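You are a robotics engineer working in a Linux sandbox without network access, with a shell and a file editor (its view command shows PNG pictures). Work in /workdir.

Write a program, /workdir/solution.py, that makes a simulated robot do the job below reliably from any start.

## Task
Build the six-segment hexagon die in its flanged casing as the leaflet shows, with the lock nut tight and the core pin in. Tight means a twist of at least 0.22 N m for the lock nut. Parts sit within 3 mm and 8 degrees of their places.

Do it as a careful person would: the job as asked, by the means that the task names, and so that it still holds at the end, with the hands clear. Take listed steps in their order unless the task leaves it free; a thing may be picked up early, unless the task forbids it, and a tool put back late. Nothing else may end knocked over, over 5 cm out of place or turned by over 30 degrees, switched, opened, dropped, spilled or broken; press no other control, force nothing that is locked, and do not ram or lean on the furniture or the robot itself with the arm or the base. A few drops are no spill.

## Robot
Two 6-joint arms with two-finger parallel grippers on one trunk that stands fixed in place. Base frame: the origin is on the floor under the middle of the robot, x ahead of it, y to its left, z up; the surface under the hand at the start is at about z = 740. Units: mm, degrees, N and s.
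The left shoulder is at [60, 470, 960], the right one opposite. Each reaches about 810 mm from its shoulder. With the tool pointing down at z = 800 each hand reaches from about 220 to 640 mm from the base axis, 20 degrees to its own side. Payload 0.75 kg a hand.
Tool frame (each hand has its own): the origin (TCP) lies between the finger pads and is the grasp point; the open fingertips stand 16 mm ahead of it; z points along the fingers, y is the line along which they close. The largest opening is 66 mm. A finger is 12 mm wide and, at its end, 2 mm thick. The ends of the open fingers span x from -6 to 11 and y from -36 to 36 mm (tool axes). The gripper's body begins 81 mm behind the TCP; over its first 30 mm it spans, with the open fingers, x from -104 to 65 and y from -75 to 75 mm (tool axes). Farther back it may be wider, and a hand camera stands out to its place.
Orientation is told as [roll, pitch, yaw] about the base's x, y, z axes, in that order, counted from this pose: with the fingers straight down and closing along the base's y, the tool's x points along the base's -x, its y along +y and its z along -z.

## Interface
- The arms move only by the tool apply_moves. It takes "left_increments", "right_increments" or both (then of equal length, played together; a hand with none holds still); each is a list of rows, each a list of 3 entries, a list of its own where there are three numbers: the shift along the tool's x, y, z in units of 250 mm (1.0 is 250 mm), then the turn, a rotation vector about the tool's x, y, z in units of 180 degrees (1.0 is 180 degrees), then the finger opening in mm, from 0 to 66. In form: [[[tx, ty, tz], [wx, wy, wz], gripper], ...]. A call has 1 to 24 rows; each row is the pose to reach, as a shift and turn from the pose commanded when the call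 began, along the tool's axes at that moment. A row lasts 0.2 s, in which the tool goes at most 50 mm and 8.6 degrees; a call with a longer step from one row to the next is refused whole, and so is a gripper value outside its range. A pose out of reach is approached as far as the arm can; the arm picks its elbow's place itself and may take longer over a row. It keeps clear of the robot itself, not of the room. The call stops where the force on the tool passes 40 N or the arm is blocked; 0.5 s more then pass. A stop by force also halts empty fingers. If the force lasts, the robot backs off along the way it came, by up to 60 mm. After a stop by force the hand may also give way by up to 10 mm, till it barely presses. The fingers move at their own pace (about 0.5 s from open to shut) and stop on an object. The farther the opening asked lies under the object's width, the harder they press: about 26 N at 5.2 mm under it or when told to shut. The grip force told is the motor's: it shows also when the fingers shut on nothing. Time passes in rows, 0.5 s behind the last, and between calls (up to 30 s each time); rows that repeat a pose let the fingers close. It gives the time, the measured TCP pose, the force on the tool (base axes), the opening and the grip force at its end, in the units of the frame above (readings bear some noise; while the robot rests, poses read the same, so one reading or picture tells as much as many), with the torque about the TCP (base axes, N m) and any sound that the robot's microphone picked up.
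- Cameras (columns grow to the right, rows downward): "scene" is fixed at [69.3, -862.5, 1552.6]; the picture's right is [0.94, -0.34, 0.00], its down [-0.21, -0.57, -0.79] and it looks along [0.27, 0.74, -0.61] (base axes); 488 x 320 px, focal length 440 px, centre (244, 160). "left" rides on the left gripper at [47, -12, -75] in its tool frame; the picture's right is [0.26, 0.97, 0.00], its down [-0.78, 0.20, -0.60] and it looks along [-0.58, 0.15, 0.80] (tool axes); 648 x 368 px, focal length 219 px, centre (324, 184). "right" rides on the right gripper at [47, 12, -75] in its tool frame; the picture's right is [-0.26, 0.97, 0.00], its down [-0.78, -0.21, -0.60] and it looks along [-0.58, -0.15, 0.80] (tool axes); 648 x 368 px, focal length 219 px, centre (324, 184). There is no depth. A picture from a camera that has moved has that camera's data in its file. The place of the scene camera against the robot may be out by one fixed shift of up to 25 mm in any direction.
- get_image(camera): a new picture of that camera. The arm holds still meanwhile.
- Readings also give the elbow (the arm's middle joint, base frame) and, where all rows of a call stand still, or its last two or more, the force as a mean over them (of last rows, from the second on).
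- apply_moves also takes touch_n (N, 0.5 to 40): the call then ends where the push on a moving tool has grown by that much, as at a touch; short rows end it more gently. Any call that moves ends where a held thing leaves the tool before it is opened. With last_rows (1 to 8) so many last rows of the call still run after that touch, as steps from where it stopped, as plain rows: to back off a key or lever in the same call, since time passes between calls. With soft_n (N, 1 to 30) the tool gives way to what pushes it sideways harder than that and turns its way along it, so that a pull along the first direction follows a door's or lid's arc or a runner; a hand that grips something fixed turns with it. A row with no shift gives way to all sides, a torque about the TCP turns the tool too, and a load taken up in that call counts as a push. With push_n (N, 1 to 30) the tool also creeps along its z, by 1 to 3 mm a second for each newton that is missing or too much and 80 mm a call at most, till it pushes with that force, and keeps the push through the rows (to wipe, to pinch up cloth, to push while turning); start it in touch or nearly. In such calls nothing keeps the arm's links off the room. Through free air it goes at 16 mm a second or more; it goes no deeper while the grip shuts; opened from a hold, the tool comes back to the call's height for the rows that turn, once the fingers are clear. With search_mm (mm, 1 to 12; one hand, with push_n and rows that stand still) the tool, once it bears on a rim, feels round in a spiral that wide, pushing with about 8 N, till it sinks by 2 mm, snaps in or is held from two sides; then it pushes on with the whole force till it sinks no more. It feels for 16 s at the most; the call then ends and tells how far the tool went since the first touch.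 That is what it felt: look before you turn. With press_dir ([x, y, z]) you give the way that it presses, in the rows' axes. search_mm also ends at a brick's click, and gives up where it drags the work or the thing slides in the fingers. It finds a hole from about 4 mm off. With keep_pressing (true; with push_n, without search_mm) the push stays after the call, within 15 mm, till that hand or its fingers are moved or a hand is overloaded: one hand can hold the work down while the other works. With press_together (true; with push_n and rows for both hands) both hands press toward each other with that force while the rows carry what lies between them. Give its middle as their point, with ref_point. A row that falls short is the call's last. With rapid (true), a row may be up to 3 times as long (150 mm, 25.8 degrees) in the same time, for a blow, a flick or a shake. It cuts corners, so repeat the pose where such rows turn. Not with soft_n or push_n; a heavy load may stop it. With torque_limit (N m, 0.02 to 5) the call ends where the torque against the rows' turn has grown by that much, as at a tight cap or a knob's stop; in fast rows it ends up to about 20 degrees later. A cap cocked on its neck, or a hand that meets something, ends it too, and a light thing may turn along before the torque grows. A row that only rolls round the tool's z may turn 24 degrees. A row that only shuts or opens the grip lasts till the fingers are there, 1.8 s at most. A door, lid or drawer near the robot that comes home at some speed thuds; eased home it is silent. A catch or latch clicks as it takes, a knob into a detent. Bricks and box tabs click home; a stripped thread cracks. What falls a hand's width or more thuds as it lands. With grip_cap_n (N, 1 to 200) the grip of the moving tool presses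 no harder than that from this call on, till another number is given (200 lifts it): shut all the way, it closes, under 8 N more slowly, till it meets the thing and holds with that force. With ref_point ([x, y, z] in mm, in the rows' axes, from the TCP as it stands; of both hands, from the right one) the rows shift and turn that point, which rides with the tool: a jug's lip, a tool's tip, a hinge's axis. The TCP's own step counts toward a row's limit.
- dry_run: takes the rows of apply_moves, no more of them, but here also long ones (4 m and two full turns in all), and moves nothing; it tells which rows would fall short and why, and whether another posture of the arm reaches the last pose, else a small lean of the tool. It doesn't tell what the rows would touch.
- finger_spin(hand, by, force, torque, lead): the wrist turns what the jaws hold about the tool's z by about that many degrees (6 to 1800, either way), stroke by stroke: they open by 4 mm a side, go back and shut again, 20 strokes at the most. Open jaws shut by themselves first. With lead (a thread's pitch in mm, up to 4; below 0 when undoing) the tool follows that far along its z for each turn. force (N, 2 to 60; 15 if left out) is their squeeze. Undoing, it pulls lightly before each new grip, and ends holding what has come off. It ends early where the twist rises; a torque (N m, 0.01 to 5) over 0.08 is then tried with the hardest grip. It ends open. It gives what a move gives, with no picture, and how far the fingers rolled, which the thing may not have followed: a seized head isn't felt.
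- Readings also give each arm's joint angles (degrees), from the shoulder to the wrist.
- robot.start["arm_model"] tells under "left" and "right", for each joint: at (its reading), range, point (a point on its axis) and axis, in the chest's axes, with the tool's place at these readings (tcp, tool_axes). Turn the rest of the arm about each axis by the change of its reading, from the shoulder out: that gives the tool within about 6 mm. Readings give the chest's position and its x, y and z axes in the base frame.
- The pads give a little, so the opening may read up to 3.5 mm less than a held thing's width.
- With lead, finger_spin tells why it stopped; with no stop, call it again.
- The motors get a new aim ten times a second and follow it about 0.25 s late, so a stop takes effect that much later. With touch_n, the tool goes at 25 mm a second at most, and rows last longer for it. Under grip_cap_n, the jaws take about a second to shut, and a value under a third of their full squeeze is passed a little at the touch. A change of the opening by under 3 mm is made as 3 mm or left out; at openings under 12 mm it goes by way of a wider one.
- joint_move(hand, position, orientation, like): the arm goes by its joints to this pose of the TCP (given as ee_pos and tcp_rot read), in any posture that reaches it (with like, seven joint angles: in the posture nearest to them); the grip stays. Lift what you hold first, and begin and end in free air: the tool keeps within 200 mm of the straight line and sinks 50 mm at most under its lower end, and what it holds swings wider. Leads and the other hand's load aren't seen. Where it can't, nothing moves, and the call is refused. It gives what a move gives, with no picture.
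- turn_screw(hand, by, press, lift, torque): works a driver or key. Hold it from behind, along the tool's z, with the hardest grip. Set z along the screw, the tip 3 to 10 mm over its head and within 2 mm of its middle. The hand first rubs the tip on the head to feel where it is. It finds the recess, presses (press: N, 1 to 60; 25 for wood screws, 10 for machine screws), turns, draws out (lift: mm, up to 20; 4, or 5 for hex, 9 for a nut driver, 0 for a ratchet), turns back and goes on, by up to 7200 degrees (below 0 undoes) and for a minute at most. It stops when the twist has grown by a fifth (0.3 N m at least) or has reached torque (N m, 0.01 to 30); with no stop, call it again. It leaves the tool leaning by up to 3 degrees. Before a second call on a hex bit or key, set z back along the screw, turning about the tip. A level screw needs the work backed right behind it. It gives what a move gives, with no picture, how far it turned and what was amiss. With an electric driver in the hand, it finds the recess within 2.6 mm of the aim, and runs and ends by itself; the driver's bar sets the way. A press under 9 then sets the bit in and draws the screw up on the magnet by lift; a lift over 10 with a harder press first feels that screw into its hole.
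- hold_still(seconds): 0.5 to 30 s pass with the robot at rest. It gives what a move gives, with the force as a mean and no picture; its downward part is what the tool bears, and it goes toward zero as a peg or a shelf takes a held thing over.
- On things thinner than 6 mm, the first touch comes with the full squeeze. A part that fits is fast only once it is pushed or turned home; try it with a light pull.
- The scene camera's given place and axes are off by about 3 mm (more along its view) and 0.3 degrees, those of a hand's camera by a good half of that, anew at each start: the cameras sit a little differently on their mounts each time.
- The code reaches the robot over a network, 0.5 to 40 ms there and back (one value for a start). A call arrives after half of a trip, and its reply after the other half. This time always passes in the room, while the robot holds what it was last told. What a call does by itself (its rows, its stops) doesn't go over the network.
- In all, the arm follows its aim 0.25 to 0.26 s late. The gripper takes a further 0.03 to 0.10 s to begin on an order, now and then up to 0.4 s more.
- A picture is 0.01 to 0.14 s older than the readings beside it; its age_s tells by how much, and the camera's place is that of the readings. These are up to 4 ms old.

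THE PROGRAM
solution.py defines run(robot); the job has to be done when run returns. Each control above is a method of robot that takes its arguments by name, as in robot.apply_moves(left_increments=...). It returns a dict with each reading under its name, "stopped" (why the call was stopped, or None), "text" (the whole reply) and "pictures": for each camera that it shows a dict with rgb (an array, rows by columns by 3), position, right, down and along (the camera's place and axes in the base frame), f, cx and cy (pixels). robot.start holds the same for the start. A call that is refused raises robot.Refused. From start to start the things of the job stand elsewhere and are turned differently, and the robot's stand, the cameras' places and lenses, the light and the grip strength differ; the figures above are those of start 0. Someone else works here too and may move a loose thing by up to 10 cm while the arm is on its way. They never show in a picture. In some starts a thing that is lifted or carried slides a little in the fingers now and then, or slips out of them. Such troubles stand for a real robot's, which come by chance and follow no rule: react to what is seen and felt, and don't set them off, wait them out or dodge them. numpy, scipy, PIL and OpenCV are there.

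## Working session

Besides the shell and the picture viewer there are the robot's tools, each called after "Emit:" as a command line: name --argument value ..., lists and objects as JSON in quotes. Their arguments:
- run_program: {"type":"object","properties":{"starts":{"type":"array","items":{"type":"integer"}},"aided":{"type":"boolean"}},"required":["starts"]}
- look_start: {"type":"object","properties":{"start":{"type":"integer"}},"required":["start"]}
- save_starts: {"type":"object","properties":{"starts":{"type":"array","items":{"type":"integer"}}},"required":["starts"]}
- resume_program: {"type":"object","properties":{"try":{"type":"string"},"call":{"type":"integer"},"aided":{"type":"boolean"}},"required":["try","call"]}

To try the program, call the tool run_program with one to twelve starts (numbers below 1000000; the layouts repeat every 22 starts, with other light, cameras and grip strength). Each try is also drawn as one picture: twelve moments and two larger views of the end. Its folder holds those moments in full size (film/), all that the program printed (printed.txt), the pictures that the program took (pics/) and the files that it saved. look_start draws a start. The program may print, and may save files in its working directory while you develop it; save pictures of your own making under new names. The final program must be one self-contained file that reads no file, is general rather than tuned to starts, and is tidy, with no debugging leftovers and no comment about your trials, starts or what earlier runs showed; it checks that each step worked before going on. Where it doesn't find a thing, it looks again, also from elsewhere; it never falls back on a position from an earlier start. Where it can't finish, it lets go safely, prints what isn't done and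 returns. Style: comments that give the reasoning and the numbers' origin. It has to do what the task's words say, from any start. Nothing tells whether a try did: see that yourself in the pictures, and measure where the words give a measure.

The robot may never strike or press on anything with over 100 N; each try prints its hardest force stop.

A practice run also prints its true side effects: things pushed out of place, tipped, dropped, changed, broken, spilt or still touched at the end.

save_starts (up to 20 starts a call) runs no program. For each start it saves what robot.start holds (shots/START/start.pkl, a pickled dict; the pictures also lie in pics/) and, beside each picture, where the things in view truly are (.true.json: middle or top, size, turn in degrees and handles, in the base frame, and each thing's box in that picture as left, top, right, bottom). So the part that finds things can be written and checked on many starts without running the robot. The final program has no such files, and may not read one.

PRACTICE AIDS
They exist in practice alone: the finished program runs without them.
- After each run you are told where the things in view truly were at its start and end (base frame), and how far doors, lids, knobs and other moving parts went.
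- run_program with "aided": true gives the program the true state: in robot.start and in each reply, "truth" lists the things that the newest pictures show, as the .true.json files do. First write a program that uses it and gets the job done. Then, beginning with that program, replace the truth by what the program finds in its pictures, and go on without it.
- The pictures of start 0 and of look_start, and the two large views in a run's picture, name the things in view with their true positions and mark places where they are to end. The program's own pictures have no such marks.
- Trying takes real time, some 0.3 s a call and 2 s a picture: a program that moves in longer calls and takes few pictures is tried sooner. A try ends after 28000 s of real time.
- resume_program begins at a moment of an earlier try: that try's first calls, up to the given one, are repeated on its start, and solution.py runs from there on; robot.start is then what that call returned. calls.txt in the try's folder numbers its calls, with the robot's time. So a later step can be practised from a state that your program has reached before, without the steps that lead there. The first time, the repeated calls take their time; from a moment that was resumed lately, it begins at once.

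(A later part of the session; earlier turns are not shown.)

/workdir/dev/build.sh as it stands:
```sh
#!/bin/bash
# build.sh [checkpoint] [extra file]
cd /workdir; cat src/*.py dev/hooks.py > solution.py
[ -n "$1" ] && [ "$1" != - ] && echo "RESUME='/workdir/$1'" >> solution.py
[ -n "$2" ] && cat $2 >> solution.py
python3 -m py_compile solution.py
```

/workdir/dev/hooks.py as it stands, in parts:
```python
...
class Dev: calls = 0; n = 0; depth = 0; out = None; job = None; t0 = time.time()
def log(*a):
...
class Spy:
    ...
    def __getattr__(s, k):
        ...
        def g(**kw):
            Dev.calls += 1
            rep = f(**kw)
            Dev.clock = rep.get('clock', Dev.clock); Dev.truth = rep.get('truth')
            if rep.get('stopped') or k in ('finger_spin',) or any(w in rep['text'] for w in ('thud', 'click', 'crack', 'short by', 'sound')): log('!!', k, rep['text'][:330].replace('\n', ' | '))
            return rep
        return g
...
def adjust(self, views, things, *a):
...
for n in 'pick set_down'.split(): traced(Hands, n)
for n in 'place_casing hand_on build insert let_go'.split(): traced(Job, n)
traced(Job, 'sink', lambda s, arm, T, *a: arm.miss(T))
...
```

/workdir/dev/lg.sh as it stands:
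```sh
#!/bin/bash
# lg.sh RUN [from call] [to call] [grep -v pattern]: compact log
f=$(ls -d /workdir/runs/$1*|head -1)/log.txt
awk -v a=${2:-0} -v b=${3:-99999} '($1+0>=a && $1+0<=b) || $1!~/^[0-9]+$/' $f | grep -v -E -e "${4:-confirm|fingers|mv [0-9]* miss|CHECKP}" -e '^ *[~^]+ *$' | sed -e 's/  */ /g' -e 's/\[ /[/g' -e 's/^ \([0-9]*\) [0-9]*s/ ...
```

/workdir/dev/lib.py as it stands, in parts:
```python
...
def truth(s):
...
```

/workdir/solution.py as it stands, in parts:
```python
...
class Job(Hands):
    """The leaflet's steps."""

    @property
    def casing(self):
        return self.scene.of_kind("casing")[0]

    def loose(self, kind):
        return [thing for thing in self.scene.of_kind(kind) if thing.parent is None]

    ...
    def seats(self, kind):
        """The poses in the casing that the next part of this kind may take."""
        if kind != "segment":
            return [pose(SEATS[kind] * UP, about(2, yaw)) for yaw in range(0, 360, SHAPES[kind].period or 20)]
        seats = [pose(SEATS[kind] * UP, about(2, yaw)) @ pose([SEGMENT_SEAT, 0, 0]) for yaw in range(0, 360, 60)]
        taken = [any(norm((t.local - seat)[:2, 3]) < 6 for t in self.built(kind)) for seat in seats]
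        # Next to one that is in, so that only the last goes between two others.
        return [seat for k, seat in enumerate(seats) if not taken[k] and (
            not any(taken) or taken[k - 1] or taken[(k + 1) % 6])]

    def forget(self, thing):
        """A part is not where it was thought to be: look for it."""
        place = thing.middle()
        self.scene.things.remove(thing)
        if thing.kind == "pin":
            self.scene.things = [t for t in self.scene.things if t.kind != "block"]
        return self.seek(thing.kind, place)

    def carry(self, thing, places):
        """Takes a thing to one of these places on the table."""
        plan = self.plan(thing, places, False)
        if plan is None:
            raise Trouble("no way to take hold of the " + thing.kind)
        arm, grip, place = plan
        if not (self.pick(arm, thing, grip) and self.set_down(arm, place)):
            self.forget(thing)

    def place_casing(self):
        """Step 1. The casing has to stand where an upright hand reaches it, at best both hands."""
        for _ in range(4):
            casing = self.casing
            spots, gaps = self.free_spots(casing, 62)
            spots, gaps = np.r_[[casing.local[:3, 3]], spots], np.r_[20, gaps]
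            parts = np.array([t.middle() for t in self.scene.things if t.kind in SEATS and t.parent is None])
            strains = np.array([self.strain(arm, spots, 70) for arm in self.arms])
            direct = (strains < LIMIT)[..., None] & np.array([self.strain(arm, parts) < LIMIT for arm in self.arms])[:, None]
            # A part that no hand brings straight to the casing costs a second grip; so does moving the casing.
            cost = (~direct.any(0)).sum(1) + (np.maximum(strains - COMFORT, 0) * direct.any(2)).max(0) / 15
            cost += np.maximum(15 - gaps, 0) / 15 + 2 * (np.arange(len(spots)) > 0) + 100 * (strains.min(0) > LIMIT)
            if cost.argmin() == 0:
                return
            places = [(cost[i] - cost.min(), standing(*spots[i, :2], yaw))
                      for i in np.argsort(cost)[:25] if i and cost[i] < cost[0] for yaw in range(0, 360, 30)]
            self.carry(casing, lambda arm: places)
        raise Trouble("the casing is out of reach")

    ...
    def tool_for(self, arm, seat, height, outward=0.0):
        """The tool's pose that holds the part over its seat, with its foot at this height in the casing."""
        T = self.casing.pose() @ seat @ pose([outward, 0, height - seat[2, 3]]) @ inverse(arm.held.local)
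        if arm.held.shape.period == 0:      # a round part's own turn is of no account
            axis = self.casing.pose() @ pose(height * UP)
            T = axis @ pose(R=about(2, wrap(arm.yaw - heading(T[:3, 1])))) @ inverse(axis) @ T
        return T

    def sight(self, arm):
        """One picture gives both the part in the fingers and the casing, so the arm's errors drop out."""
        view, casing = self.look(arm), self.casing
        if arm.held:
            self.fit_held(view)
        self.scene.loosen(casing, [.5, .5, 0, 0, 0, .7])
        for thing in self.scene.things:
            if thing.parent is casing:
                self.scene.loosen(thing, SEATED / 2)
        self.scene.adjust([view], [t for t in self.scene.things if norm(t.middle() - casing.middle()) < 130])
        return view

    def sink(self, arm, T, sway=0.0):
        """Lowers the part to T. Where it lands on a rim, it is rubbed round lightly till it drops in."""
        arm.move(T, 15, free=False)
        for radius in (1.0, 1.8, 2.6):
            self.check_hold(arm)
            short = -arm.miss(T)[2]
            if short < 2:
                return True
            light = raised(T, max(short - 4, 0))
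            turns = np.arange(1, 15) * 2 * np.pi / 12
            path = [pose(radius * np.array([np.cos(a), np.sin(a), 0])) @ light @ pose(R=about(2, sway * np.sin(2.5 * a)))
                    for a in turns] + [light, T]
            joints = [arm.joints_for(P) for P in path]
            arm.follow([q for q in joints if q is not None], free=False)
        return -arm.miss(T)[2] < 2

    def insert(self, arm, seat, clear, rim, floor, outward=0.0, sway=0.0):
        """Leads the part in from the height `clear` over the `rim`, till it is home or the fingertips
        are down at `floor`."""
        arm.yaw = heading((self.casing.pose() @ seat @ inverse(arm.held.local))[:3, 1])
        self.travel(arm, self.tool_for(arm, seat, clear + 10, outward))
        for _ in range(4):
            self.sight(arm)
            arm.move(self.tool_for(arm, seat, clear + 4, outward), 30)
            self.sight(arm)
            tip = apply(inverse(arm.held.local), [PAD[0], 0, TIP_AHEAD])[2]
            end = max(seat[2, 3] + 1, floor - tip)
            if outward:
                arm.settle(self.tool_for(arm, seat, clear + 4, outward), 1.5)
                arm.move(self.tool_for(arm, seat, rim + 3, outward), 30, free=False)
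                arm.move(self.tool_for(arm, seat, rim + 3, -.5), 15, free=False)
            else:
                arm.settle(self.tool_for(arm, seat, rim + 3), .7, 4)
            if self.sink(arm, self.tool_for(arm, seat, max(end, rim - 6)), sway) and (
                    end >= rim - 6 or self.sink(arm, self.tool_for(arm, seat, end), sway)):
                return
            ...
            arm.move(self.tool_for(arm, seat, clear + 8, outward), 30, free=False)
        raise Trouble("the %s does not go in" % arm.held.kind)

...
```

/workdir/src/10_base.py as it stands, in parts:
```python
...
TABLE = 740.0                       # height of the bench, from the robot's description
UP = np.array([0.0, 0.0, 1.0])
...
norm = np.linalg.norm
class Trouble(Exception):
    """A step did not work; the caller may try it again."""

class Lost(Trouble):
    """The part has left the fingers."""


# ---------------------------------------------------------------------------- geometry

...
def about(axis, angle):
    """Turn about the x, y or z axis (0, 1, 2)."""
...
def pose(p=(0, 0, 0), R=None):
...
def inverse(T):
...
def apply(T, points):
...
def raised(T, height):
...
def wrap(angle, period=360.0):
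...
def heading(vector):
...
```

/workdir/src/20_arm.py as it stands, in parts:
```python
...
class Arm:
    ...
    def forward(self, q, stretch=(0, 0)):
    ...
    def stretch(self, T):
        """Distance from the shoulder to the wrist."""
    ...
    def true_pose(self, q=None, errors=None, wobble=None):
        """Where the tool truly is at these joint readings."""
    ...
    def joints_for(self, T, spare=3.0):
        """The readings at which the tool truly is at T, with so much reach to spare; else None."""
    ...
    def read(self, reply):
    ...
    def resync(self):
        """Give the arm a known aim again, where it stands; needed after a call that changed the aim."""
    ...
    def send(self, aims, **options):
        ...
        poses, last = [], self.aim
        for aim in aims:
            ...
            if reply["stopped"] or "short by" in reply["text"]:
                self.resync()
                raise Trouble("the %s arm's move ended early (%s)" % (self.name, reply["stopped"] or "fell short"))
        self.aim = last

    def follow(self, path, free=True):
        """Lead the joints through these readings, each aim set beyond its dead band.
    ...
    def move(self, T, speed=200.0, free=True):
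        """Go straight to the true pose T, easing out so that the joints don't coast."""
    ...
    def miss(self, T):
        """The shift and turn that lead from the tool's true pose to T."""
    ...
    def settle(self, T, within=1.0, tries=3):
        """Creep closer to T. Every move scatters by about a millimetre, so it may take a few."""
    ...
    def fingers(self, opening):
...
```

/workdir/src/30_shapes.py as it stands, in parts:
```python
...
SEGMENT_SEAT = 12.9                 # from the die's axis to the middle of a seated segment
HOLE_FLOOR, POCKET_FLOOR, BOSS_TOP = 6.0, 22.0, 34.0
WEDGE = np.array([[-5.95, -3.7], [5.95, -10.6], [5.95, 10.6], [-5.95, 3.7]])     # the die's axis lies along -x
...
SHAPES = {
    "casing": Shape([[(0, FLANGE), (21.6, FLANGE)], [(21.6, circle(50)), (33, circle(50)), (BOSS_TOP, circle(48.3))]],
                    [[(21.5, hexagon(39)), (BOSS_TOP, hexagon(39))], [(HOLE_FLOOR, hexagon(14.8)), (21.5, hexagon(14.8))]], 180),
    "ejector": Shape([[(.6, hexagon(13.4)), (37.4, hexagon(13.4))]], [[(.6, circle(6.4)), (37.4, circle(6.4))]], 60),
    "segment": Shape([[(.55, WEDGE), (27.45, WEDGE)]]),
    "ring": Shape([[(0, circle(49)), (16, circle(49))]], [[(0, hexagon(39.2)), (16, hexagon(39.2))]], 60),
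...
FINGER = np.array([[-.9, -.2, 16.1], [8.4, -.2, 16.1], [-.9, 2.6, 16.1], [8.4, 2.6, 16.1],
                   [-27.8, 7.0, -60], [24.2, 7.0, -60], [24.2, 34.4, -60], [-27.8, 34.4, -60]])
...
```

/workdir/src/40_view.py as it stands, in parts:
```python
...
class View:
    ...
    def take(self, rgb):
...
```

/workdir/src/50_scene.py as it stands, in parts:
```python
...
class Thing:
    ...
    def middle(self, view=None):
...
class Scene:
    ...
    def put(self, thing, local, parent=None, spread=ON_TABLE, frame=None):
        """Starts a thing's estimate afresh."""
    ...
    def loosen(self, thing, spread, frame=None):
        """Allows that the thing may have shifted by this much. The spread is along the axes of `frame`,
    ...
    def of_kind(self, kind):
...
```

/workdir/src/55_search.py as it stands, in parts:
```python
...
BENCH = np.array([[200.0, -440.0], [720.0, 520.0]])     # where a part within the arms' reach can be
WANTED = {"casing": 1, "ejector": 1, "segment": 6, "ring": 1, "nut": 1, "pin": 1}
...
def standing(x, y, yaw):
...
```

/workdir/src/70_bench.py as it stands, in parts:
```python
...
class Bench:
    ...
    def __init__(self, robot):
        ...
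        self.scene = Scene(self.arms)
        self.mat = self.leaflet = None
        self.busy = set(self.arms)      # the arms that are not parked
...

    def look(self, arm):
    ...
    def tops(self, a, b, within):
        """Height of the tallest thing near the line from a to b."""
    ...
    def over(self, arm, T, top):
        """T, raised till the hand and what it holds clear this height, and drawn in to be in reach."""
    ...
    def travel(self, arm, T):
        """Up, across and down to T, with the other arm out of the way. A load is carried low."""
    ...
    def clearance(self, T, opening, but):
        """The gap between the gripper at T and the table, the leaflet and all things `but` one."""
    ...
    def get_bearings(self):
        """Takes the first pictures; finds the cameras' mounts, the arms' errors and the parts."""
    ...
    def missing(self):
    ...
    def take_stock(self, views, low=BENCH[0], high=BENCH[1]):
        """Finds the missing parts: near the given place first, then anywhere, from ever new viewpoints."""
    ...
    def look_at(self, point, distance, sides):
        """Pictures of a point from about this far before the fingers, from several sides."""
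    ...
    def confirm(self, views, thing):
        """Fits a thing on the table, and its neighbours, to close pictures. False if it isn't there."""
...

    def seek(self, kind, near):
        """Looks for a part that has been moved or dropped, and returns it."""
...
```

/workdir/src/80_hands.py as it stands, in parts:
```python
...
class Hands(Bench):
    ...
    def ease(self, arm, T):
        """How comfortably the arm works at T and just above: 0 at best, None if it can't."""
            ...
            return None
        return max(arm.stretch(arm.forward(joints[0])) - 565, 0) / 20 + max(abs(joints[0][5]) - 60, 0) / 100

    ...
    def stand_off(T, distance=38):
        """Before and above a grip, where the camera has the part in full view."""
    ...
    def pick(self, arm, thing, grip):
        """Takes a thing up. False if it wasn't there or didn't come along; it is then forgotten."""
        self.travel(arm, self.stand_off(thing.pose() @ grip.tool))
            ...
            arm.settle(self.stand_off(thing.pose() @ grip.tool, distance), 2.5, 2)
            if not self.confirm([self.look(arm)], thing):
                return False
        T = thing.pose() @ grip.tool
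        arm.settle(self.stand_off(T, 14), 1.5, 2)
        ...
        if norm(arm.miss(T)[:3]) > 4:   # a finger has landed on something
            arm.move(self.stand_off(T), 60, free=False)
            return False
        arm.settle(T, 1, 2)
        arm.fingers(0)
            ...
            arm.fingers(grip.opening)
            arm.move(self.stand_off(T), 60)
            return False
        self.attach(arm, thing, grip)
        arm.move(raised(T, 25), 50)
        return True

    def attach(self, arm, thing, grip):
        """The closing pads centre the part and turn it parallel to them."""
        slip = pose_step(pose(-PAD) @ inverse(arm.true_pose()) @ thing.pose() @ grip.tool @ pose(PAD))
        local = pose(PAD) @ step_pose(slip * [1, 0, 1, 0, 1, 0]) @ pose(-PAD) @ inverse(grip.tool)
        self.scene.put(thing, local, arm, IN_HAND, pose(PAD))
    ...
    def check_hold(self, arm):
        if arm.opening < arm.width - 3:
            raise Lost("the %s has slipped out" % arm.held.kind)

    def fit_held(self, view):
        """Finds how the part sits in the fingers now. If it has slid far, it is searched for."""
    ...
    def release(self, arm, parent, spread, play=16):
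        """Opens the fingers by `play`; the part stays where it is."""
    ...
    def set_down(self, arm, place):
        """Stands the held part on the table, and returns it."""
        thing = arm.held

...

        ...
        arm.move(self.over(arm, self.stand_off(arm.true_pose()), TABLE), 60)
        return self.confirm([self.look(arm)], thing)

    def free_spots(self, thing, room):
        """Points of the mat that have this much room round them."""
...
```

```bash
cd /workdir && python3 - <<'E'
import re
def sub(f,a,b,n=1):
    s=open(f).read(); assert s.count(a)>=1,(f,a); open(f,'w').write(s.replace(a,b) if n==0 else s.replace(a,b,n))
sub('src/20_arm.py','''                self.resync()
                raise Trouble("the %s arm's move ended early (%s)" % (self.name, reply["stopped"] or "fell short"))''',
'''                self.resync()
                raise Trouble("the %s arm's move ended early (%s)" % (self.name, reply["stopped"] or "fell short"))''')
sub('src/80_hands.py','''return max(arm.stretch(arm.forward(joints[0])) - 565, 0) / 20 +''','''return (max(arm.stretch(arm.forward(joints[0])) - 555, 0) / 25) ** 2 +''')
E
cat > src/90_job.py <<'E'


# ---------------------------------------------------------------------------- the job

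# Each part's place in the casing (height of its foot), in the leaflet's order.
SEATS = {"ejector": HOLE_FLOOR, "segment": POCKET_FLOOR, "ring": BOSS_TOP, "nut": 24.0, "pin": 7.0}
SEATED = np.array([.4, .4, 1, 1, 1, 1.5])
COMFORT, LIMIT = 560, 578           # distances from the shoulder to the wrist


class Job(Hands):
    """The leaflet's steps."""

    @property
    def casing(self):
        return self.scene.of_kind("casing")[0]

    def loose(self, kind):
        return [thing for thing in self.scene.of_kind(kind) if thing.parent is None]

    def built(self, kind):
        return [thing for thing in self.scene.of_kind(kind) if isinstance(thing.parent, Thing)]

    def to_do(self):
        return [kind for kind in SEATS if len(self.built(kind)) < WANTED[kind]]

    def seats(self, kind):
        """The poses in the casing that the next part of this kind may take."""
        if kind != "segment":
            return [pose(SEATS[kind] * UP, about(2, yaw)) for yaw in range(0, 360, SHAPES[kind].period or 20)]
        seats = [pose(SEATS[kind] * UP, about(2, yaw)) @ pose([SEGMENT_SEAT, 0, 0]) for yaw in range(0, 360, 60)]
        taken = [any(norm((t.local - seat)[:2, 3]) < 6 for t in self.built(kind)) for seat in seats]
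        # Next to one that is in, so that only the last goes between two others.
        return [seat for k, seat in enumerate(seats) if not taken[k] and (
            not any(taken) or taken[k - 1] or taken[(k + 1) % 6])]

    def carry(self, thing, places):
        """Takes a thing to one of these places on the table."""
        plan = self.plan(thing, places, False)
        if plan is None:
            raise Trouble("no way to take hold of the " + thing.kind)
        arm, grip, place = plan
        self.pick(arm, thing, grip)
        self.set_down(arm, place)

    def place_casing(self):
        """Step 1. The casing has to stand where an upright hand reaches it, at best both hands."""
        casing = self.casing
        spots, gaps = self.free_spots(casing, 62)
        spots, gaps = np.r_[[casing.local[:3, 3]], spots], np.r_[20, gaps]
        parts = np.array([t.middle() for t in self.scene.things if t.kind in SEATS and t.parent is None])
        strains = np.array([self.strain(arm, spots, 70) for arm in self.arms])
        direct = (strains < LIMIT)[..., None] & np.array([self.strain(arm, parts) < LIMIT for arm in self.arms])[:, None]
        # A part that no hand brings straight to the casing costs a second grip; so does moving the casing.
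        cost = (~direct.any(0)).sum(1) + (np.maximum(strains - COMFORT, 0) * direct.any(2)).max(0) / 15
        cost += np.maximum(15 - gaps, 0) / 15 + 20 * (np.arange(len(spots)) > 0) + 100 * (strains.min(0) > LIMIT)
        if cost.argmin() == 0:
            return True
        places = [(cost[i] - cost.min(), standing(*spots[i, :2], yaw))
                  for i in np.argsort(cost)[:25] if i and cost[i] < cost[0] for yaw in range(0, 360, 30)]
        self.carry(casing, lambda arm: places)

    def stations(self, thing):
        """For each arm, the places (cost, pose) to stand a part where a hand that reaches the casing
        can take it upright."""
        spots, gaps = self.free_spots(thing, thing.shape.radius + 18)
        takers = [arm for arm in self.arms if self.strain(arm, self.casing.middle(), 70) < LIMIT + 8] or self.arms
        strain = np.min([self.strain(arm, spots) for arm in takers], axis=0)
        cost = np.maximum(strain - COMFORT + 10, 0) / 12 + np.maximum(20 - gaps, 0) / 15 + 100 * (strain > LIMIT)
        places = {}
        for arm in self.arms:
            own = cost + np.maximum(self.strain(arm, spots) - COMFORT, 0) / 30 + norm(spots - thing.middle(), axis=1) / 500
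            places[arm] = [(own[i], standing(*spots[i, :2], yaw))
                           for i in np.argsort(own)[:12] if own[i] < 100 for yaw in range(0, 360, 20)]
        return places

    def tool_for(self, arm, seat, height, outward=0.0):
        """The tool's pose that holds the part over its seat, with its foot at this height in the casing."""
        T = self.casing.pose() @ seat @ pose([outward, 0, height - seat[2, 3]]) @ inverse(arm.held.local)
        if arm.held.shape.period == 0:      # a round part's own turn is of no account
            axis = self.casing.pose() @ pose(height * UP)
            T = axis @ pose(R=about(2, wrap(arm.yaw - heading(T[:3, 1])))) @ inverse(axis) @ T
        return T

    def sight(self, arm):
        """One picture gives both the part in the fingers and the casing, so the arm's errors drop out."""
        view, casing = self.look(arm), self.casing
        if arm.held:
            self.fit_held(view)
        self.scene.loosen(casing, [.5, .5, 0, 0, 0, .7])
        for thing in self.scene.things:
            if thing.parent is casing:
                self.scene.loosen(thing, SEATED / 2)
        self.scene.adjust([view], [t for t in self.scene.things if norm(t.middle() - casing.middle()) < 130])
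        return view

    def sink(self, arm, T, sway=0.0):
        """Lowers the part to T. Where it lands on a rim, it is rubbed round lightly till it drops in."""
        arm.move(T, 15, free=False)
        for radius in (1.0, 1.8, 2.6):
            self.check_hold(arm)
            short = -arm.miss(T)[2]
            if short < 2:
                return True
            light = raised(T, max(short - 4, 0))
            turns = np.arange(1, 15) * 2 * np.pi / 12
            path = [pose(radius * np.array([np.cos(a), np.sin(a), 0])) @ light @ pose(R=about(2, sway * np.sin(2.5 * a)))
                    for a in turns] + [light, T]
            joints = [arm.joints_for(P) for P in path]
            arm.follow([q for q in joints if q is not None], free=False)
        return -arm.miss(T)[2] < 2

    def insert(self, arm, seat, clear, rim, floor, outward=0.0, sway=0.0):
        """Leads the part in from the height `clear` over the `rim`, till it is home or the fingertips
        are down at `floor`."""
        arm.yaw = heading((self.casing.pose() @ seat @ inverse(arm.held.local))[:3, 1])
        self.travel(arm, self.tool_for(arm, seat, clear + 10, outward))
        for _ in range(4):
            self.sight(arm)
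            arm.move(self.tool_for(arm, seat, clear + 4, outward), 30)
            self.sight(arm)
            tip = apply(inverse(arm.held.local), FINGER[:2])[:, 2].min()
            end = max(seat[2, 3] + 1, floor - tip)
            if outward:
                arm.settle(self.tool_for(arm, seat, clear + 4, outward), 1.5)
                arm.move(self.tool_for(arm, seat, rim + 3, outward), 30, free=False)
                arm.move(self.tool_for(arm, seat, rim + 3, -.5), 15, free=False)
            else:
                arm.settle(self.tool_for(arm, seat, rim + 3), .7, 4)
            if self.sink(arm, self.tool_for(arm, seat, max(end, rim - 6)), sway) and (
                    end >= rim - 6 or self.sink(arm, self.tool_for(arm, seat, end), sway)):
                return
            arm.move(self.tool_for(arm, seat, rim + 3), 20, free=False)
            arm.move(self.tool_for(arm, seat, clear + 8, outward), 30, free=False)
        raise Trouble("the %s does not go in" % arm.held.kind)

    def let_go(self, arm, seat, play):
        thing = arm.held
        self.release(arm, self.casing, SEATED, play)
        self.scene.put(thing, seat, self.casing, SEATED)
        arm.move(raised(arm.true_pose(), 22), 40, free=False)
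        arm.fingers(max(arm.grip, 45))
        self.sight(arm)

    def build(self, kind):
        """Builds in a part of this kind, or else brings one to where that can be done from."""
        places = [(0, self.casing.pose() @ seat) for seat in self.seats(kind)]
        things = sorted(self.loose(kind), key=lambda t: norm(t.middle() - self.casing.middle()))
        for thing in things:
            plan = self.plan(thing, lambda arm: places, True)
            if plan:
                break
        else:
            return self.carry(things[0], self.stations(things[0]).get)
        arm, grip, place = plan
        seat = inverse(self.casing.pose()) @ place
        self.pick(arm, thing, grip)
        if kind == "ejector":
            self.insert(arm, seat, BOSS_TOP - 8, POCKET_FLOOR, BOSS_TOP + 2, sway=3)
            self.let_go(arm, seat, 8)
        elif kind == "segment":
            self.insert(arm, seat, 50, BOSS_TOP, 50.8, outward=7, sway=2)
            self.let_go(arm, seat, 5)
        elif kind == "ring":
            self.insert(arm, seat, 50, 50, BOSS_TOP + 2, sway=3)
            self.let_go(arm, seat, 12)
        elif kind == "nut":
            self.insert(arm, seat @ pose(12 * UP), 50, 50, 0)
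            self.screw(arm, seat)
        else:
            self.insert(arm, seat, 54, 46, 56)
            self.let_go(arm, seat, 12)

    def screw(self, arm, seat):
        raise NotImplementedError

    def free_hands(self):
        """After a trouble, a part that is still held is stood on the table; one that is gone is noted."""
        for arm in self.arms:
            thing = arm.held
            if thing:
                arm.move(self.over(arm, arm.true_pose(), self.tops(thing.middle(), thing.middle(), 30)), 40, free=False)
                if arm.opening < arm.width - 3:
                    self.forget(thing)
                    arm.held = None
                    continue
                self.fit_held(self.look(arm))
                for _, place in self.stations(thing)[arm]:
                    T = place @ inverse(thing.local)
                    if self.ease(arm, T) is not None and self.clearance(T, min(arm.width + 18, 66), thing) > 8:
                        self.set_down(arm, place)
                        break

    def run(self):
        self.get_bearings()
        for _ in range(40):
            try:
                self.free_hands()
                if self.missing():
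                    self.seek()
                elif not self.to_do():
                    break
                elif self.built("ejector") or self.place_casing():
                    self.build(self.to_do()[0])
            except Trouble as trouble:
                print("Trying again:", trouble)


def run(robot):
    Job(robot).run()
E
python3 - <<'E'
def sub(f,a,b):
    s=open(f).read(); assert s.count(a)==1,(f,a,s.count(a)); open(f,'w').write(s.replace(a,b))
f='/workdir/src/80_hands.py'
sub(f,'''"""Takes a thing up. False if it wasn't there or didn't come along; it is then forgotten."""''','''"""Takes a thing up, after two close looks at it."""''')
sub(f,'''            if not self.confirm([self.look(arm)], thing):
                return False
''','''            self.behold(arm, thing)
''')
sub(f,'''            arm.move(self.stand_off(T), 60, free=False)
            return False
''','''            arm.move(self.stand_off(T), 60, free=False)
            raise Trouble("the fingers don't get down round the " + thing.kind)
''')
sub(f,'''            arm.move(self.stand_off(T), 60)
            return False
''','''            arm.move(self.stand_off(T), 60)
            raise Trouble("the fingers missed the " + thing.kind)
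''')
sub(f,'''        arm.move(raised(T, 25), 50)
        return True
''','''        arm.move(raised(T, 25), 50)

    def behold(self, arm, thing):
        if not self.confirm([self.look(arm)], thing):
            self.forget(thing)
            raise Trouble("the %s is not where it was" % thing.kind)
''')
sub(f,'''        return self.confirm([self.look(arm)], thing)

    def free_spots''','''        self.behold(arm, thing)

    def free_spots''')
sub(f,'''"""Stands the held part on the table, and returns it."""''','''"""Stands the held part on the table."""''')
sub(f,'''raise Lost("the %s has slipped out" % arm.held.kind)''','''raise Trouble("the %s has slipped out" % arm.held.kind)''')
f='/workdir/src/70_bench.py'
s=open(f).read(); s=s[:s.index('    def seek(')]+'''    def forget(self, thing):
        """A part is not where it was thought to be."""
        self.last_seen = thing.middle() * [1, 1, 0] + TABLE * UP
        self.scene.things = [t for t in self.scene.things if t is not thing and (thing.kind, t.kind) != ("pin", "block")]

    def seek(self):
        """Looks for a part that has been moved or dropped, first round the place where it was last seen."""
        self.mirages, near = [], self.last_seen
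        views = self.look_at(near, 190, (0, 55, -55))
        self.scene.adjust(views, self.scene.things)
        self.take_stock(views, np.maximum(near[:2] - 140, BENCH[0]), np.minimum(near[:2] + 140, BENCH[1]))
'''
open(f,'w').write(s)
sub(f,"self.mat = self.leaflet = None","self.mat = self.leaflet = self.last_seen = None")
sub('/workdir/src/10_base.py','''class Lost(Trouble):
    """The part has left the fingers."""


''','')
sub('/workdir/src/30_shapes.py','HOLE_FLOOR, POCKET_FLOOR, BOSS_TOP = 6.0,','HOLE_FLOOR, POCKET_FLOOR, BOSS_TOP = 8.0,')
f='/workdir/dev/hooks.py'
sub(f,"for n in 'place_casing hand_on build insert let_go'.split()","for n in 'place_casing carry build insert let_go screw'.split()")
sub(f,"log('!!', k, rep['text'][:330].replace('\\n', ' | '))","log('!!', k, ' | '.join(l for l in rep['text'].split('\\n') if not l.startswith(('left_', 'right_', 'chest', 'clock')))[:500])")
E
cat > dev/x2.py <<'E'
def tr(name):
    t = Dev.truth['things'] if isinstance(Dev.truth, dict) else Dev.truth
    return [{k: v for k, v in u.items() if k in ('centre', 'yaw', 'tilt')} for u in t if u['name'] == name]
def screw(self, arm, seat):
    log('ft', arm.reply[arm.name + '_wrist_force'], arm.reply[arm.name + '_torque'], arm.q, arm.held.pose()[:3, 3] - self.casing.pose()[:3, 3])
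    arm.move(self.tool_for(arm, seat, 28), 15, free=False)
    self.sight(arm); log(tr('lock nut'), tr('flanged casing'))
    for i in range(6):
        rep = self.robot.finger_spin(hand=arm.name, by=360, lead=2.0, torque=.5, force=20); arm.read(rep)
        log('ft', arm.reply[arm.name + '_wrist_force'], arm.reply[arm.name + '_torque'], arm.q, arm.true_pose()[:3, 3] - self.casing.pose()[:3, 3])
        self.look(arm); log(tr('lock nut'), tr('flanged casing'))
    raise SystemError('end')
Job.screw = screw
E
dev/build.sh - dev/x2.py
```

```text
(no output)
```

Emit:
run_program --starts '[0,11,18,21]' --aided true

```text
start 0: the program ran to its end; ended at 398 s after 230 calls; force stops 0; side effects: none; picture: runs/014_start0/film.png
truly, at the start (base frame, mm): flanged casing middle [333.0, -122.0, 757.0], turned 169.0 degrees; hex ejector middle [540.0, 58.0, 759.0], turned 121.0 degrees; carbide segment middle [384.0, -45.0, 754.0], turned 35.0 degrees; carbide segment middle [460.0, 226.0, 754.0], turned -21.0 degrees; carbide segment middle [518.0, 276.0, 754.0], turned 130.0 degrees; carbide segment middle [551.0, 22.0, 754.0], turned 65.0 degrees; carbide segment middle [336.0, -6.0, 754.0], turned -152.0 degrees; carbide segment middle [453.0, 38.0, 754.0], turned 98.0 degrees; clamp ring middle [400.0, 194.0, 748.0], turned -173.0 degrees; core pin middle [556.0, -133.0, 779.0], turned -100.0 degrees; lock nut middle [428.0, -212.0, 755.0], turned 102.0 degrees; pin block middle [559.0, -112.0, 753.0], turned -100.0 degrees; blue piercing punch middle [510.0, 421.0, 779.0], turned -90.0 degrees; keeper disc middle [390.0, 475.0, 748.0], turned -75.0 degrees; thumb nut middle [285.0, 500.0, 748.0], turned -90.0 degrees; punch stand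 middle [510.0, 465.0, 752.0], turned -90.0 degrees
truly, at the end (base frame, mm): flanged casing middle [333.0, -122.0, 757.0], turned 169.0 degrees; hex ejector middle [333.0, -122.0, 767.0], turned 49.0 degrees; carbide segment middle [338.0, -134.0, 776.0], turned -71.0 degrees; carbide segment middle [518.0, 276.0, 754.0], turned 130.0 degrees; carbide segment middle [551.0, 22.0, 754.0], turned 65.0 degrees; carbide segment middle [325.0, -132.0, 776.0], turned -131.0 degrees; carbide segment middle [453.0, 38.0, 754.0], turned 98.0 degrees; core pin middle [556.0, -133.0, 779.0], turned -100.0 degrees; lock nut middle [428.0, -212.0, 755.0], turned 102.0 degrees; pin block middle [559.0, -112.0, 753.0], turned -100.0 degrees; thumb nut middle [285.0, 500.0, 748.0], turned -90.0 degrees; keeper disc middle [390.0, 475.0, 748.0], turned -75.0 degrees; blue piercing punch middle [510.0, 421.0, 779.0], turned -90.0 degrees; yellow hexagon punch middle [510.0, 465.0, 778.0], turned -90.0 degrees; red upsetting punch middle [510.0, 509.0, 779.0], turned -90.0 degrees; punch stand middle [510.0, 465.0, 752.0], turned -90.0 degrees
Trying again: the right arm's move ended early (stopped in row 6 (right hand): the held thing left the tool; the commanded pose is now the measured one)
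Trying again: the right arm's move ended early (stopped in row 9 (right hand): the held thing left the tool; the commanded pose is now the measured one)
Trying again: no way to take hold of the segment
Trying again: no way to take hold of the segment
Trying again: no way to take hold of the segment
Trying again: no way to take hold of the segment
Trying again: no way to take hold of the segment
Trying again: no way to take hold of the segment
Trying again: no way to take hold of the segment
Trying again: no way to take hold of the segment
Trying again: no way to take hold of the segment
Trying again: no way to take hold of the segment
Trying again: no way to take hold of the segment
Trying again: no way to take hold of the segment
Trying again: no way to take hold of the segment
Trying again: no way to take hold of the segment
Trying again: no way to take hold of the segment
Trying again: no way to take hold of the segment
Trying again: no way to take hold of the segment
Trying again: no way to take hold of the segment
Trying again: no way to take hold of the segment
Trying again: no way to take hold of the segment
Trying again: no way to take hold of the segment
Trying again: no way to take hold of the segment
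Trying again: no way to take hold of the segment
Trying again: no way to take hold of the segment
Trying again: no way to take hold of the segment
Trying again: no way to take hold of the segment
Trying again: no way to take hold of the segment
Trying again: no way to take hold of the segment
Trying again: no way to take hold of the segment
Trying again: no way to take hold of the segment
Trying again: no way to take hold of the segment
Trying again: no way to take hold of the segment
Trying again: no way to take hold of the segment
calls 230 real 528

start 11: the simulator could not run this start; take another

start 18: the program ran to its end; ended at 438 s after 274 calls; force stops 0; side effects: none; picture: runs/014_start18/film.png
truly, at the start (base frame, mm): flanged casing middle [382.0, 262.0, 757.0], turned 47.0 degrees; hex ejector middle [557.0, 120.0, 759.0], turned -24.0 degrees; carbide segment middle [444.0, 181.0, 754.0], turned -68.0 degrees; carbide segment middle [278.0, -25.0, 754.0], turned 65.0 degrees; carbide segment middle [333.0, -35.0, 754.0], turned 124.0 degrees; carbide segment middle [361.0, 100.0, 754.0], turned 107.0 degrees; carbide segment middle [326.0, 178.0, 754.0], turned -174.0 degrees; carbide segment middle [377.0, 57.0, 754.0], turned -98.0 degrees; clamp ring middle [562.0, 48.0, 748.0], turned -80.0 degrees; core pin middle [400.0, -155.0, 779.0], turned -78.0 degrees; lock nut middle [436.0, -6.0, 755.0], turned 176.0 degrees; pin block middle [395.0, -134.0, 753.0], turned -78.0 degrees; blue piercing punch middle [510.0, 421.0, 779.0], turned -90.0 degrees; yellow hexagon punch middle [510.0, 465.0, 778.0], turned -90.0 degrees; keeper disc middle [390.0, 475.0, 748.0], turned -75.0 degrees; punch stand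 middle [510.0, 465.0, 752.0], turned -90.0 degrees
truly, at the end (base frame, mm): flanged casing middle [382.0, 262.0, 757.0], turned 47.0 degrees; hex ejector middle [382.0, 261.0, 767.0], turned -13.0 degrees; carbide segment middle [385.0, 249.0, 776.0], turned -73.0 degrees; carbide segment middle [378.0, 274.0, 776.0], turned 107.0 degrees; carbide segment middle [391.0, 271.0, 776.0], turned 48.0 degrees; carbide segment middle [394.0, 258.0, 776.0], turned -12.0 degrees; carbide segment middle [373.0, 253.0, 776.0], turned -133.0 degrees; carbide segment middle [369.0, 264.0, 776.0], turned 167.0 degrees; clamp ring middle [562.0, 48.0, 748.0], turned -80.0 degrees; core pin middle [400.0, -155.0, 779.0], turned -78.0 degrees; lock nut middle [436.0, -6.0, 755.0], turned 176.0 degrees; blue piercing punch middle [510.0, 421.0, 779.0], turned -90.0 degrees; keeper disc middle [390.0, 475.0, 748.0], turned -75.0 degrees; yellow hexagon punch middle [510.0, 465.0, 778.0], turned -90.0 degrees; punch stand middle [510.0, 465.0, 752.0], turned -90.0 degrees; thumb nut middle [285.0, 500.0, 748.0], turned -90.0 degrees
Trying again: no way to take hold of the ring
Trying again: no way to take hold of the ring
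Trying again: no way to take hold of the ring
Trying again: no way to take hold of the ring
Trying again: no way to take hold of the ring
Trying again: no way to take hold of the ring
Trying again: no way to take hold of the ring
Trying again: no way to take hold of the ring
Trying again: no way to take hold of the ring
Trying again: no way to take hold of the ring
Trying again: no way to take hold of the ring
Trying again: no way to take hold of the ring
Trying again: no way to take hold of the ring
Trying again: no way to take hold of the ring
Trying again: no way to take hold of the ring
Trying again: no way to take hold of the ring
Trying again: no way to take hold of the ring
Trying again: no way to take hold of the ring
Trying again: no way to take hold of the ring
Trying again: no way to take hold of the ring
Trying again: no way to take hold of the ring
Trying again: no way to take hold of the ring
Trying again: no way to take hold of the ring
Trying again: no way to take hold of the ring
Trying again: no way to take hold of the ring
Trying again: no way to take hold of the ring
Trying again: no way to take hold of the ring
Trying again: no way to take hold of the ring
Trying again: no way to take hold of the ring
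Trying again: no way to take hold of the ring
Trying again: no way to take hold of the ring
Trying again: no way to take hold of the ring
calls 274 real 1187

start 21: the program ran to its end; ended at 960 s after 466 calls; force stops 0; side effects: none; picture: runs/014_start21/film.png
truly, at the start (base frame, mm): flanged casing middle [316.0, -193.0, 757.0], turned -117.0 degrees; hex ejector middle [282.0, -105.0, 759.0], turned 0.0 degrees; carbide segment middle [531.0, 87.0, 754.0], turned 55.0 degrees; carbide segment middle [480.0, 293.0, 754.0], turned -67.0 degrees; carbide segment middle [393.0, 111.0, 754.0], turned -35.0 degrees; carbide segment middle [410.0, 159.0, 754.0], turned 59.0 degrees; carbide segment middle [453.0, 244.0, 754.0], turned -85.0 degrees; carbide segment middle [413.0, 272.0, 754.0], turned 29.0 degrees; clamp ring middle [353.0, 9.0, 748.0], turned 83.0 degrees; core pin middle [562.0, -160.0, 779.0], turned -66.0 degrees; lock nut middle [427.0, -154.0, 755.0], turned 59.0 degrees; pin block middle [553.0, -141.0, 753.0], turned -66.0 degrees; blue piercing punch middle [510.0, 421.0, 779.0], turned -90.0 degrees
truly, at the end (base frame, mm): flanged casing middle [320.0, -200.0, 757.0], turned 109.0 degrees; hex ejector middle [321.0, -200.0, 767.0], turned 168.0 degrees; carbide segment middle [324.0, -212.0, 776.0], turned -72.0 degrees; carbide segment middle [317.0, -188.0, 776.0], turned 107.0 degrees; carbide segment middle [265.0, -132.0, 746.0], turned 40.0 degrees; carbide segment middle [312.0, -209.0, 776.0], turned -132.0 degrees; carbide segment middle [329.0, -191.0, 776.0], turned 48.0 degrees; carbide segment middle [308.0, -197.0, 776.0], turned 168.0 degrees; clamp ring middle [320.0, -200.0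, 782.0], turned -132.0 degrees; core pin middle [562.0, -160.0, 779.0], turned -66.0 degrees; lock nut middle [320.0, -200.0, 781.0], turned 177.0 degrees; pin block middle [553.0, -141.0, 753.0], turned -66.0 degrees; blue piercing punch middle [510.0, 421.0, 779.0], turned -90.0 degrees; yellow hexagon punch middle [510.0, 465.0, 778.0], turned -90.0 degrees; red upsetting punch middle [510.0, 509.0, 779.0], turned -90.0 degrees; punch stand middle [510.0, 465.0, 752.0], turned -90.0 degrees
EXC SystemError('end')
calls 466 real 1282
```

```bash
cd /workdir; grep -n -A32 'screw' runs/014_start21/log.txt | sed -e 's/  */ /g' | cut -c1-420 | head -50; for s in 0 18 21; do echo == $s; grep -E '!!|> (build|carry|seek|pick)' runs/014_start$s/log.txt | sed -e 's/  */ /g' | cut -c1-140 | uniq -f2 | awk '!s[$0]++' | grep -v finger_spin; done
```

```text
551: self.screw(arm, seat)
552- ~~~~~~~~~~^^^^^^^^^^^
553: File "solution.py", line 1657, in screw
554- raise SystemError('end')
555-SystemError: end
556-
== 0
 62 95s > build ejector
 62 95s > carry ejector@[532.5 57.1 759.0] 
 62 95s > pick left ejector@[532.5 57.1 759.0] grip(lean 20 w 13)
 88 168s > build ejector
 88 168s > pick right ejector@[264.2 25.7 759.0] grip(lean 0 w 13)
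 114 208s > build segment
 114 208s > pick right segment@[374.6 -47.1 754.0] grip(lean 0 w 12)
 138 245s > build segment
 138 245s > pick right segment@[325.2 -8.5 753.9] grip(lean 0 w 12)
 149 264s !! apply_moves right joints allow a turn about the tool's z of: [230.0, -120.0] | stopped in row 6 (right hand): the held thing le
 151 266s > seek
 161 283s > build segment
 161 283s > pick right segment@[324.9 -9.0 754.0] grip(lean 0 w 12)
 174 305s !! apply_moves right joints allow a turn about the tool's z of: [260.0, -90.0] | stopped in row 9 (right hand): the held thing lef
 176 307s > seek
 230 398s > build segment
 230 398s > carry segment@[ 441.7 -227.5 746.0] 
== 18
 74 144s > build ejector
 74 144s > carry ejector@[560.8 119.6 759.0] 
 74 144s > pick left ejector@[560.8 119.6 759.0] grip(lean 15 w 13)
 94 173s > build ejector
 94 173s > pick left ejector@[517.2 170.0 759.0] grip(lean 0 w 13)
 119 207s > build segment
 119 207s > pick left segment@[324.9 179.4 754.0] grip(lean 0 w 12)
 144 242s > build segment
 144 242s > pick left segment@[444.5 182.4 753.8] grip(lean 0 w 12)
 172 285s > build segment
 172 285s > pick left segment@[359.6 99.7 754.0] grip(lean 0 w 12)
 198 322s > build segment
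 198 322s > pick left segment@[377.1 56.3 754.0] grip(lean 0 w 12)
 222 359s > build segment
 222 359s > pick left segment@[331.9 -37.4 754.0] grip(lean 0 w 12)
 250 401s > build segment
 250 401s > pick left segment@[274.6 -27.0 754.1] grip(lean 0 w 12)
 274 438s > build ring
 274 438s > carry ring@[566.2 44.8 747.9] 
== 21
 63 98s > build ejector
 63 98s > pick right ejector@[ 279.3 -108.8 759.1] grip(lean 0 w 13)
 88 167s > build segment
 88 167s > carry segment@[392.9 109.7 754.0] 
 88 167s > pick left segment@[392.9 109.7 754.0] grip(lean 0 w 18)
 111 205s > build segment
 111 205s > pick right segment@[265.0 28.2 754.0] grip(lean 0 w 12)
 141 254s > build segment
 141 254s > carry segment@[533.0 84.9 754.0] 
 141 254s > pick left segment@[533.0 84.9 754.0] grip(lean 15 w 12)
 165 293s > build segment
 165 293s > pick right segment@[264.6 26.8 754.0] grip(lean 0 w 12)
 195 345s > build segment
 195 345s > carry segment@[409.9 158.9 754.0] 
 195 345s > pick left segment@[409.9 158.9 754.0] grip(lean 0 w 12)
 218 383s > build segment
 218 383s > pick right segment@[264.9 26.1 754.0] grip(lean 0 w 12)
 247 430s > build segment
 247 430s > carry segment@[453.9 245.4 754.0] 
 247 430s > pick left segment@[453.9 245.4 754.0] grip(lean 0 w 12)
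 271 470s > build segment
 271 470s > pick right segment@[265.0 26.5 754.0] grip(lean 0 w 12)
 299 515s > build segment
 299 515s > carry segment@[412.9 274.4 754.0] 
 299 515s > pick left segment@[412.9 274.4 754.0] grip(lean 0 w 12)
 323 555s > build segment
 323 555s > pick right segment@[264.3 26.8 754.0] grip(lean 0 w 12)
 349 597s > build segment
 349 597s > carry segment@[481.5 296.2 754.0] 
 349 597s > pick left segment@[481.5 296.2 754.0] grip(lean 0 w 12)
 374 637s > build segment
 374 637s > pick right segment@[265.6 28.9 754.0] grip(lean 0 w 12)
 401 681s > build ring
 401 681s > pick right ring@[351.5 6.7 748.0] grip(lean 0 w 49)
 427 719s > build nut
 427 719s > pick right nut@[ 425.7 -159.1 754.8] grip(lean 0 w 58)
```

View /workdir/runs/014_start21/film.png

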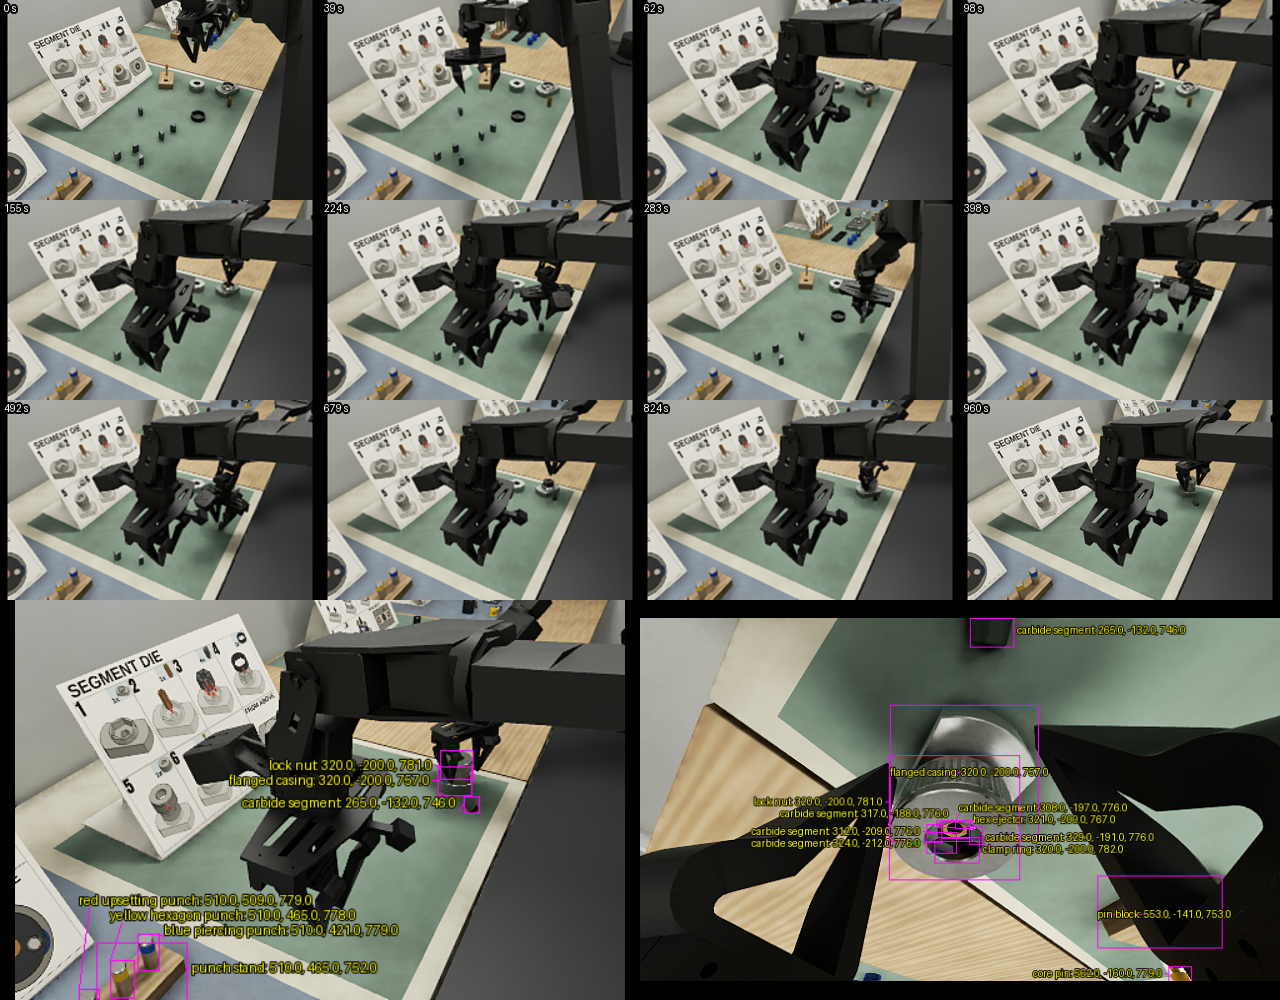

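```bash
cd /workdir && ls -l --time-style=full-iso solution.py runs/014_*/log.txt runs/014_*/film.png | awk '{print $7,$9}'; ls runs | tail -5; W=330 dev/lg.sh 014_start21 440 470 'confirm|fingers|mv [0-9]* miss|CHECKP|adj|File|truth'
```

```text
00:00:00.000000000 runs/014_start0/film.png
11:00:50.718780761 runs/014_start0/log.txt
13:05:02.999095086 runs/014_start11/log.txt
00:00:00.000000000 runs/014_start18/film.png
11:11:53.954808735 runs/014_start18/log.txt
00:00:00.000000000 runs/014_start21/film.png
11:13:26.078812621 runs/014_start21/log.txt
10:51:37.253737242 solution.py
013_start6
014_start0
014_start11
014_start18
014_start21
443 held [-2.5 0.1 17.6 0.6 -1.1 -89.8] open 57.4
445 held [-2.5 0.0 17.7 0.6 -1.1 -89.6] open 57.4
447 > sink right [315.7 -198.3 814.0] y173 0.00
448 mv 9 c miss [-1.2 -1.7 -5.9 -0.4 0.5 -0.2] F [-0.6 -1.4 6.1]
451 < sink True [-1.6 0.5 -1.3 0.0 -0.0 -0.1]
451 > sink right [315.7 -198.3 807.0] y173 0.00
452 mv 8 c miss [-1.2 -0.5 -0.5 0.1 0.0 -0.0] F [0.0 -0.5 -2.5]
452 < sink True [-1.2 -0.5 -0.5 0.1 0.0 -0.0]
452 ft [0.0, -0.5, -2.5] [0.07, -0.04, -0.03] [45.5 22.0 112.3 3.4 46.9 54.0] [1.2 0.5 37.5]
453 mv 10 c miss [-0.2 0.6 -3.3 0.2 -0.1 -0.2] F [-2.9 -2.5 4.8]
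454 held [-2.2 -0.0 17.3 -0.0 -0.4 -89.7] open 57.4
454 [{'centre': [317.0, -193.0, 787.0], 'yaw': -36.0, 'tilt': 0}] [{'centre': [317.0, -193.0, 757.0], 'yaw': -117.0, 'tilt': 0}]
455 ft [-0.9, -1.4, 0.6] [-0.01, 0.06, 0.01] [46.5 23.7 112.8 3.2 44.6 53.8] [-1.9 4.7 53.5]
456 [{'centre': [314.0, -190.0, 785.0], 'yaw': -30.0, 'tilt': 0}] [{'centre': [314.0, -190.0, 757.0], 'yaw': -131.0, 'tilt': 0}]
457 ft [-1.9, -1.3, 0.3] [0.03, -0.03, -0.01] [47.0 24.4 113.1 3.4 43.9 52.3] [-5.7 6.4 48.4]
458 [{'centre': [312.0, -187.0, 783.0], 'yaw': -28.0, 'tilt': 0}] [{'centre': [312.0, -187.0, 757.0], 'yaw': -136.0, 'tilt': 0}]
459 ft [-1.1, -1.4, -0.2] [0.01, 0.0, -0.01] [47.4 24.8 113.8 3.0 42.4 51.7] [-8.0 6.6 43.0]
460 [{'centre': [311.0, -187.0, 781.0], 'yaw': -27.0, 'tilt': 0}] [{'centre': [311.0, -187.0, 757.0], 'yaw': -136.0, 'tilt': 0}]
461 ft [1.3, 1.4, 2.4] [-0.09, -0.03, 0.08] [47.5 25.4 113.6 3.0 40.8 49.7] [-4.8 10.8 39.6]
462 [{'centre': [308.0, -183.0, 781.0], 'yaw': -11.0, 'tilt': 0}] [{'centre': [308.0, -183.0, 757.0], 'yaw': -82.0, 'tilt': 0}]
463 ft [-1.1, -0.8, 0.3] [0.01, -0.03, 0.05] [48.7 24.7 113.4 2.0 42.9 50.1] [-11.8 12.0 45.2]
464 [{'centre': [302.0, -182.0, 781.0], 'yaw': 20.0, 'tilt': 0}] [{'centre': [302.0, -182.0, 757.0], 'yaw': -50.0, 'tilt': 0}]
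465 ft [0.3, 0.6, -0.6] [0.03, -0.01, 0.0] [49.1 24.2 113.1 2.9 44.3 77.0] [-15.9 14.4 49.6]
466 [{'centre': [320.0, -200.0, 781.0], 'yaw': 177.0, 'tilt': 0}] [{'centre': [320.0, -200.0, 757.0], 'yaw': 109.0, 'tilt': 0}]
466 Traceback (most recent call last):
 (EXTRA or Job.run)(job)
 self.build(self.to_do()[0])
 checkpoint(self); return _build(self, kind)
 try: r = f(self, *a, **k)
 self.screw(arm, seat)
 raise SystemError('end')
SystemError: end
```

```bash
cd /workdir && grep -E 'truth|> insert|> let_go|< sink' runs/014_start21/log.txt | sed -e 's/  */ /g' -e 's/\[ /[/g' | awk '$1>=120 && $1<=402' | grep -B1 -A1 -E 'let_go' | cut -c1-230
```

```text
 137 250s < sink True [0.2 -0.3 -1.5 -0.1 0.0 -0.1]
 137 250s > let_go right [6.5 11.2 22.0] y60 5
 141 254s truth eje z767 t3[-0.4 0.4 -0.2] seg z778 t51[-2.0 1.0 -2.2]
--
 191 340s < sink True [-0.2 0.9 1.5 0.0 -0.2 0.4]
 191 340s > let_go right [12.9 0.0 22.0] y-0 5
 195 345s truth seg z776 t0[-0.2 0.5 -0.8] eje z767 t2[0.2 0.3 -0.4] seg z781 t66[2.7 -4.5 -8.4]
--
 243 425s < sink True [-0.9 -0.5 -1.8 -0.1 0.2 0.1]
 243 425s > let_go right [6.5 -11.2 22.0] y-60 5
 247 430s truth seg z776 t0[-0.4 1.2 -1.9] eje z767 t0[-0.1 0.6 -0.2] seg z776 t0[-0.0 1.2 -2.9] seg z776 t0[-12.5 -0.3 -3.5]
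--
 295 510s < sink True [0.2 -0.4 -0.3 -0.1 0.0 -0.1]
 295 510s > let_go right [-6.5 11.2 22.0] y120 5
 299 515s truth seg z776 t0[-0.0 1.4 -2.2] eje z767 t0[-0.2 0.7 0.0] seg z776 t0[0.2 0.7 -0.4] seg z776 t0[0.7 1.5 -3.8] seg z776 t0[-12.6 -0.3 -4.5]
--
 345 592s < sink True [0.5 -0.4 -1.0 -0.0 -0.1 -0.3]
 345 592s > let_go right [-6.4 -11.2 22.0] y-120 5
 349 597s truth seg z776 t0[-0.2 1.4 -2.4] eje z767 t0[-0.7 -0.3 0.6] seg z776 t0[-0.6 1.0 -2.4] seg z776 t0[0.5 1.1 -2.9] seg z776 t0[-12.5 -0.4 -4.3] seg z776 t0[-0.1 0.1 -1.1]
--
 397 676s < sink True [-0.4 -0.1 -0.8 0.1 0.0 0.1]
 397 676s > let_go right [-12.9 0.0 22.0] y180 5
 401 681s truth seg z776 t0[0.1 1.2 -2.5] eje z767 t0[0.3 0.1 -1.9] seg z776 t0[-0.4 -0.3 -1.7] seg z776 t0[-0.1 -0.2 0.3] seg z776 t0[0.1 1.2 -3.6] seg z776 t0[5.5 10.6 -5.1] seg z776 t0[0.5 -0.1 -1.5]
```

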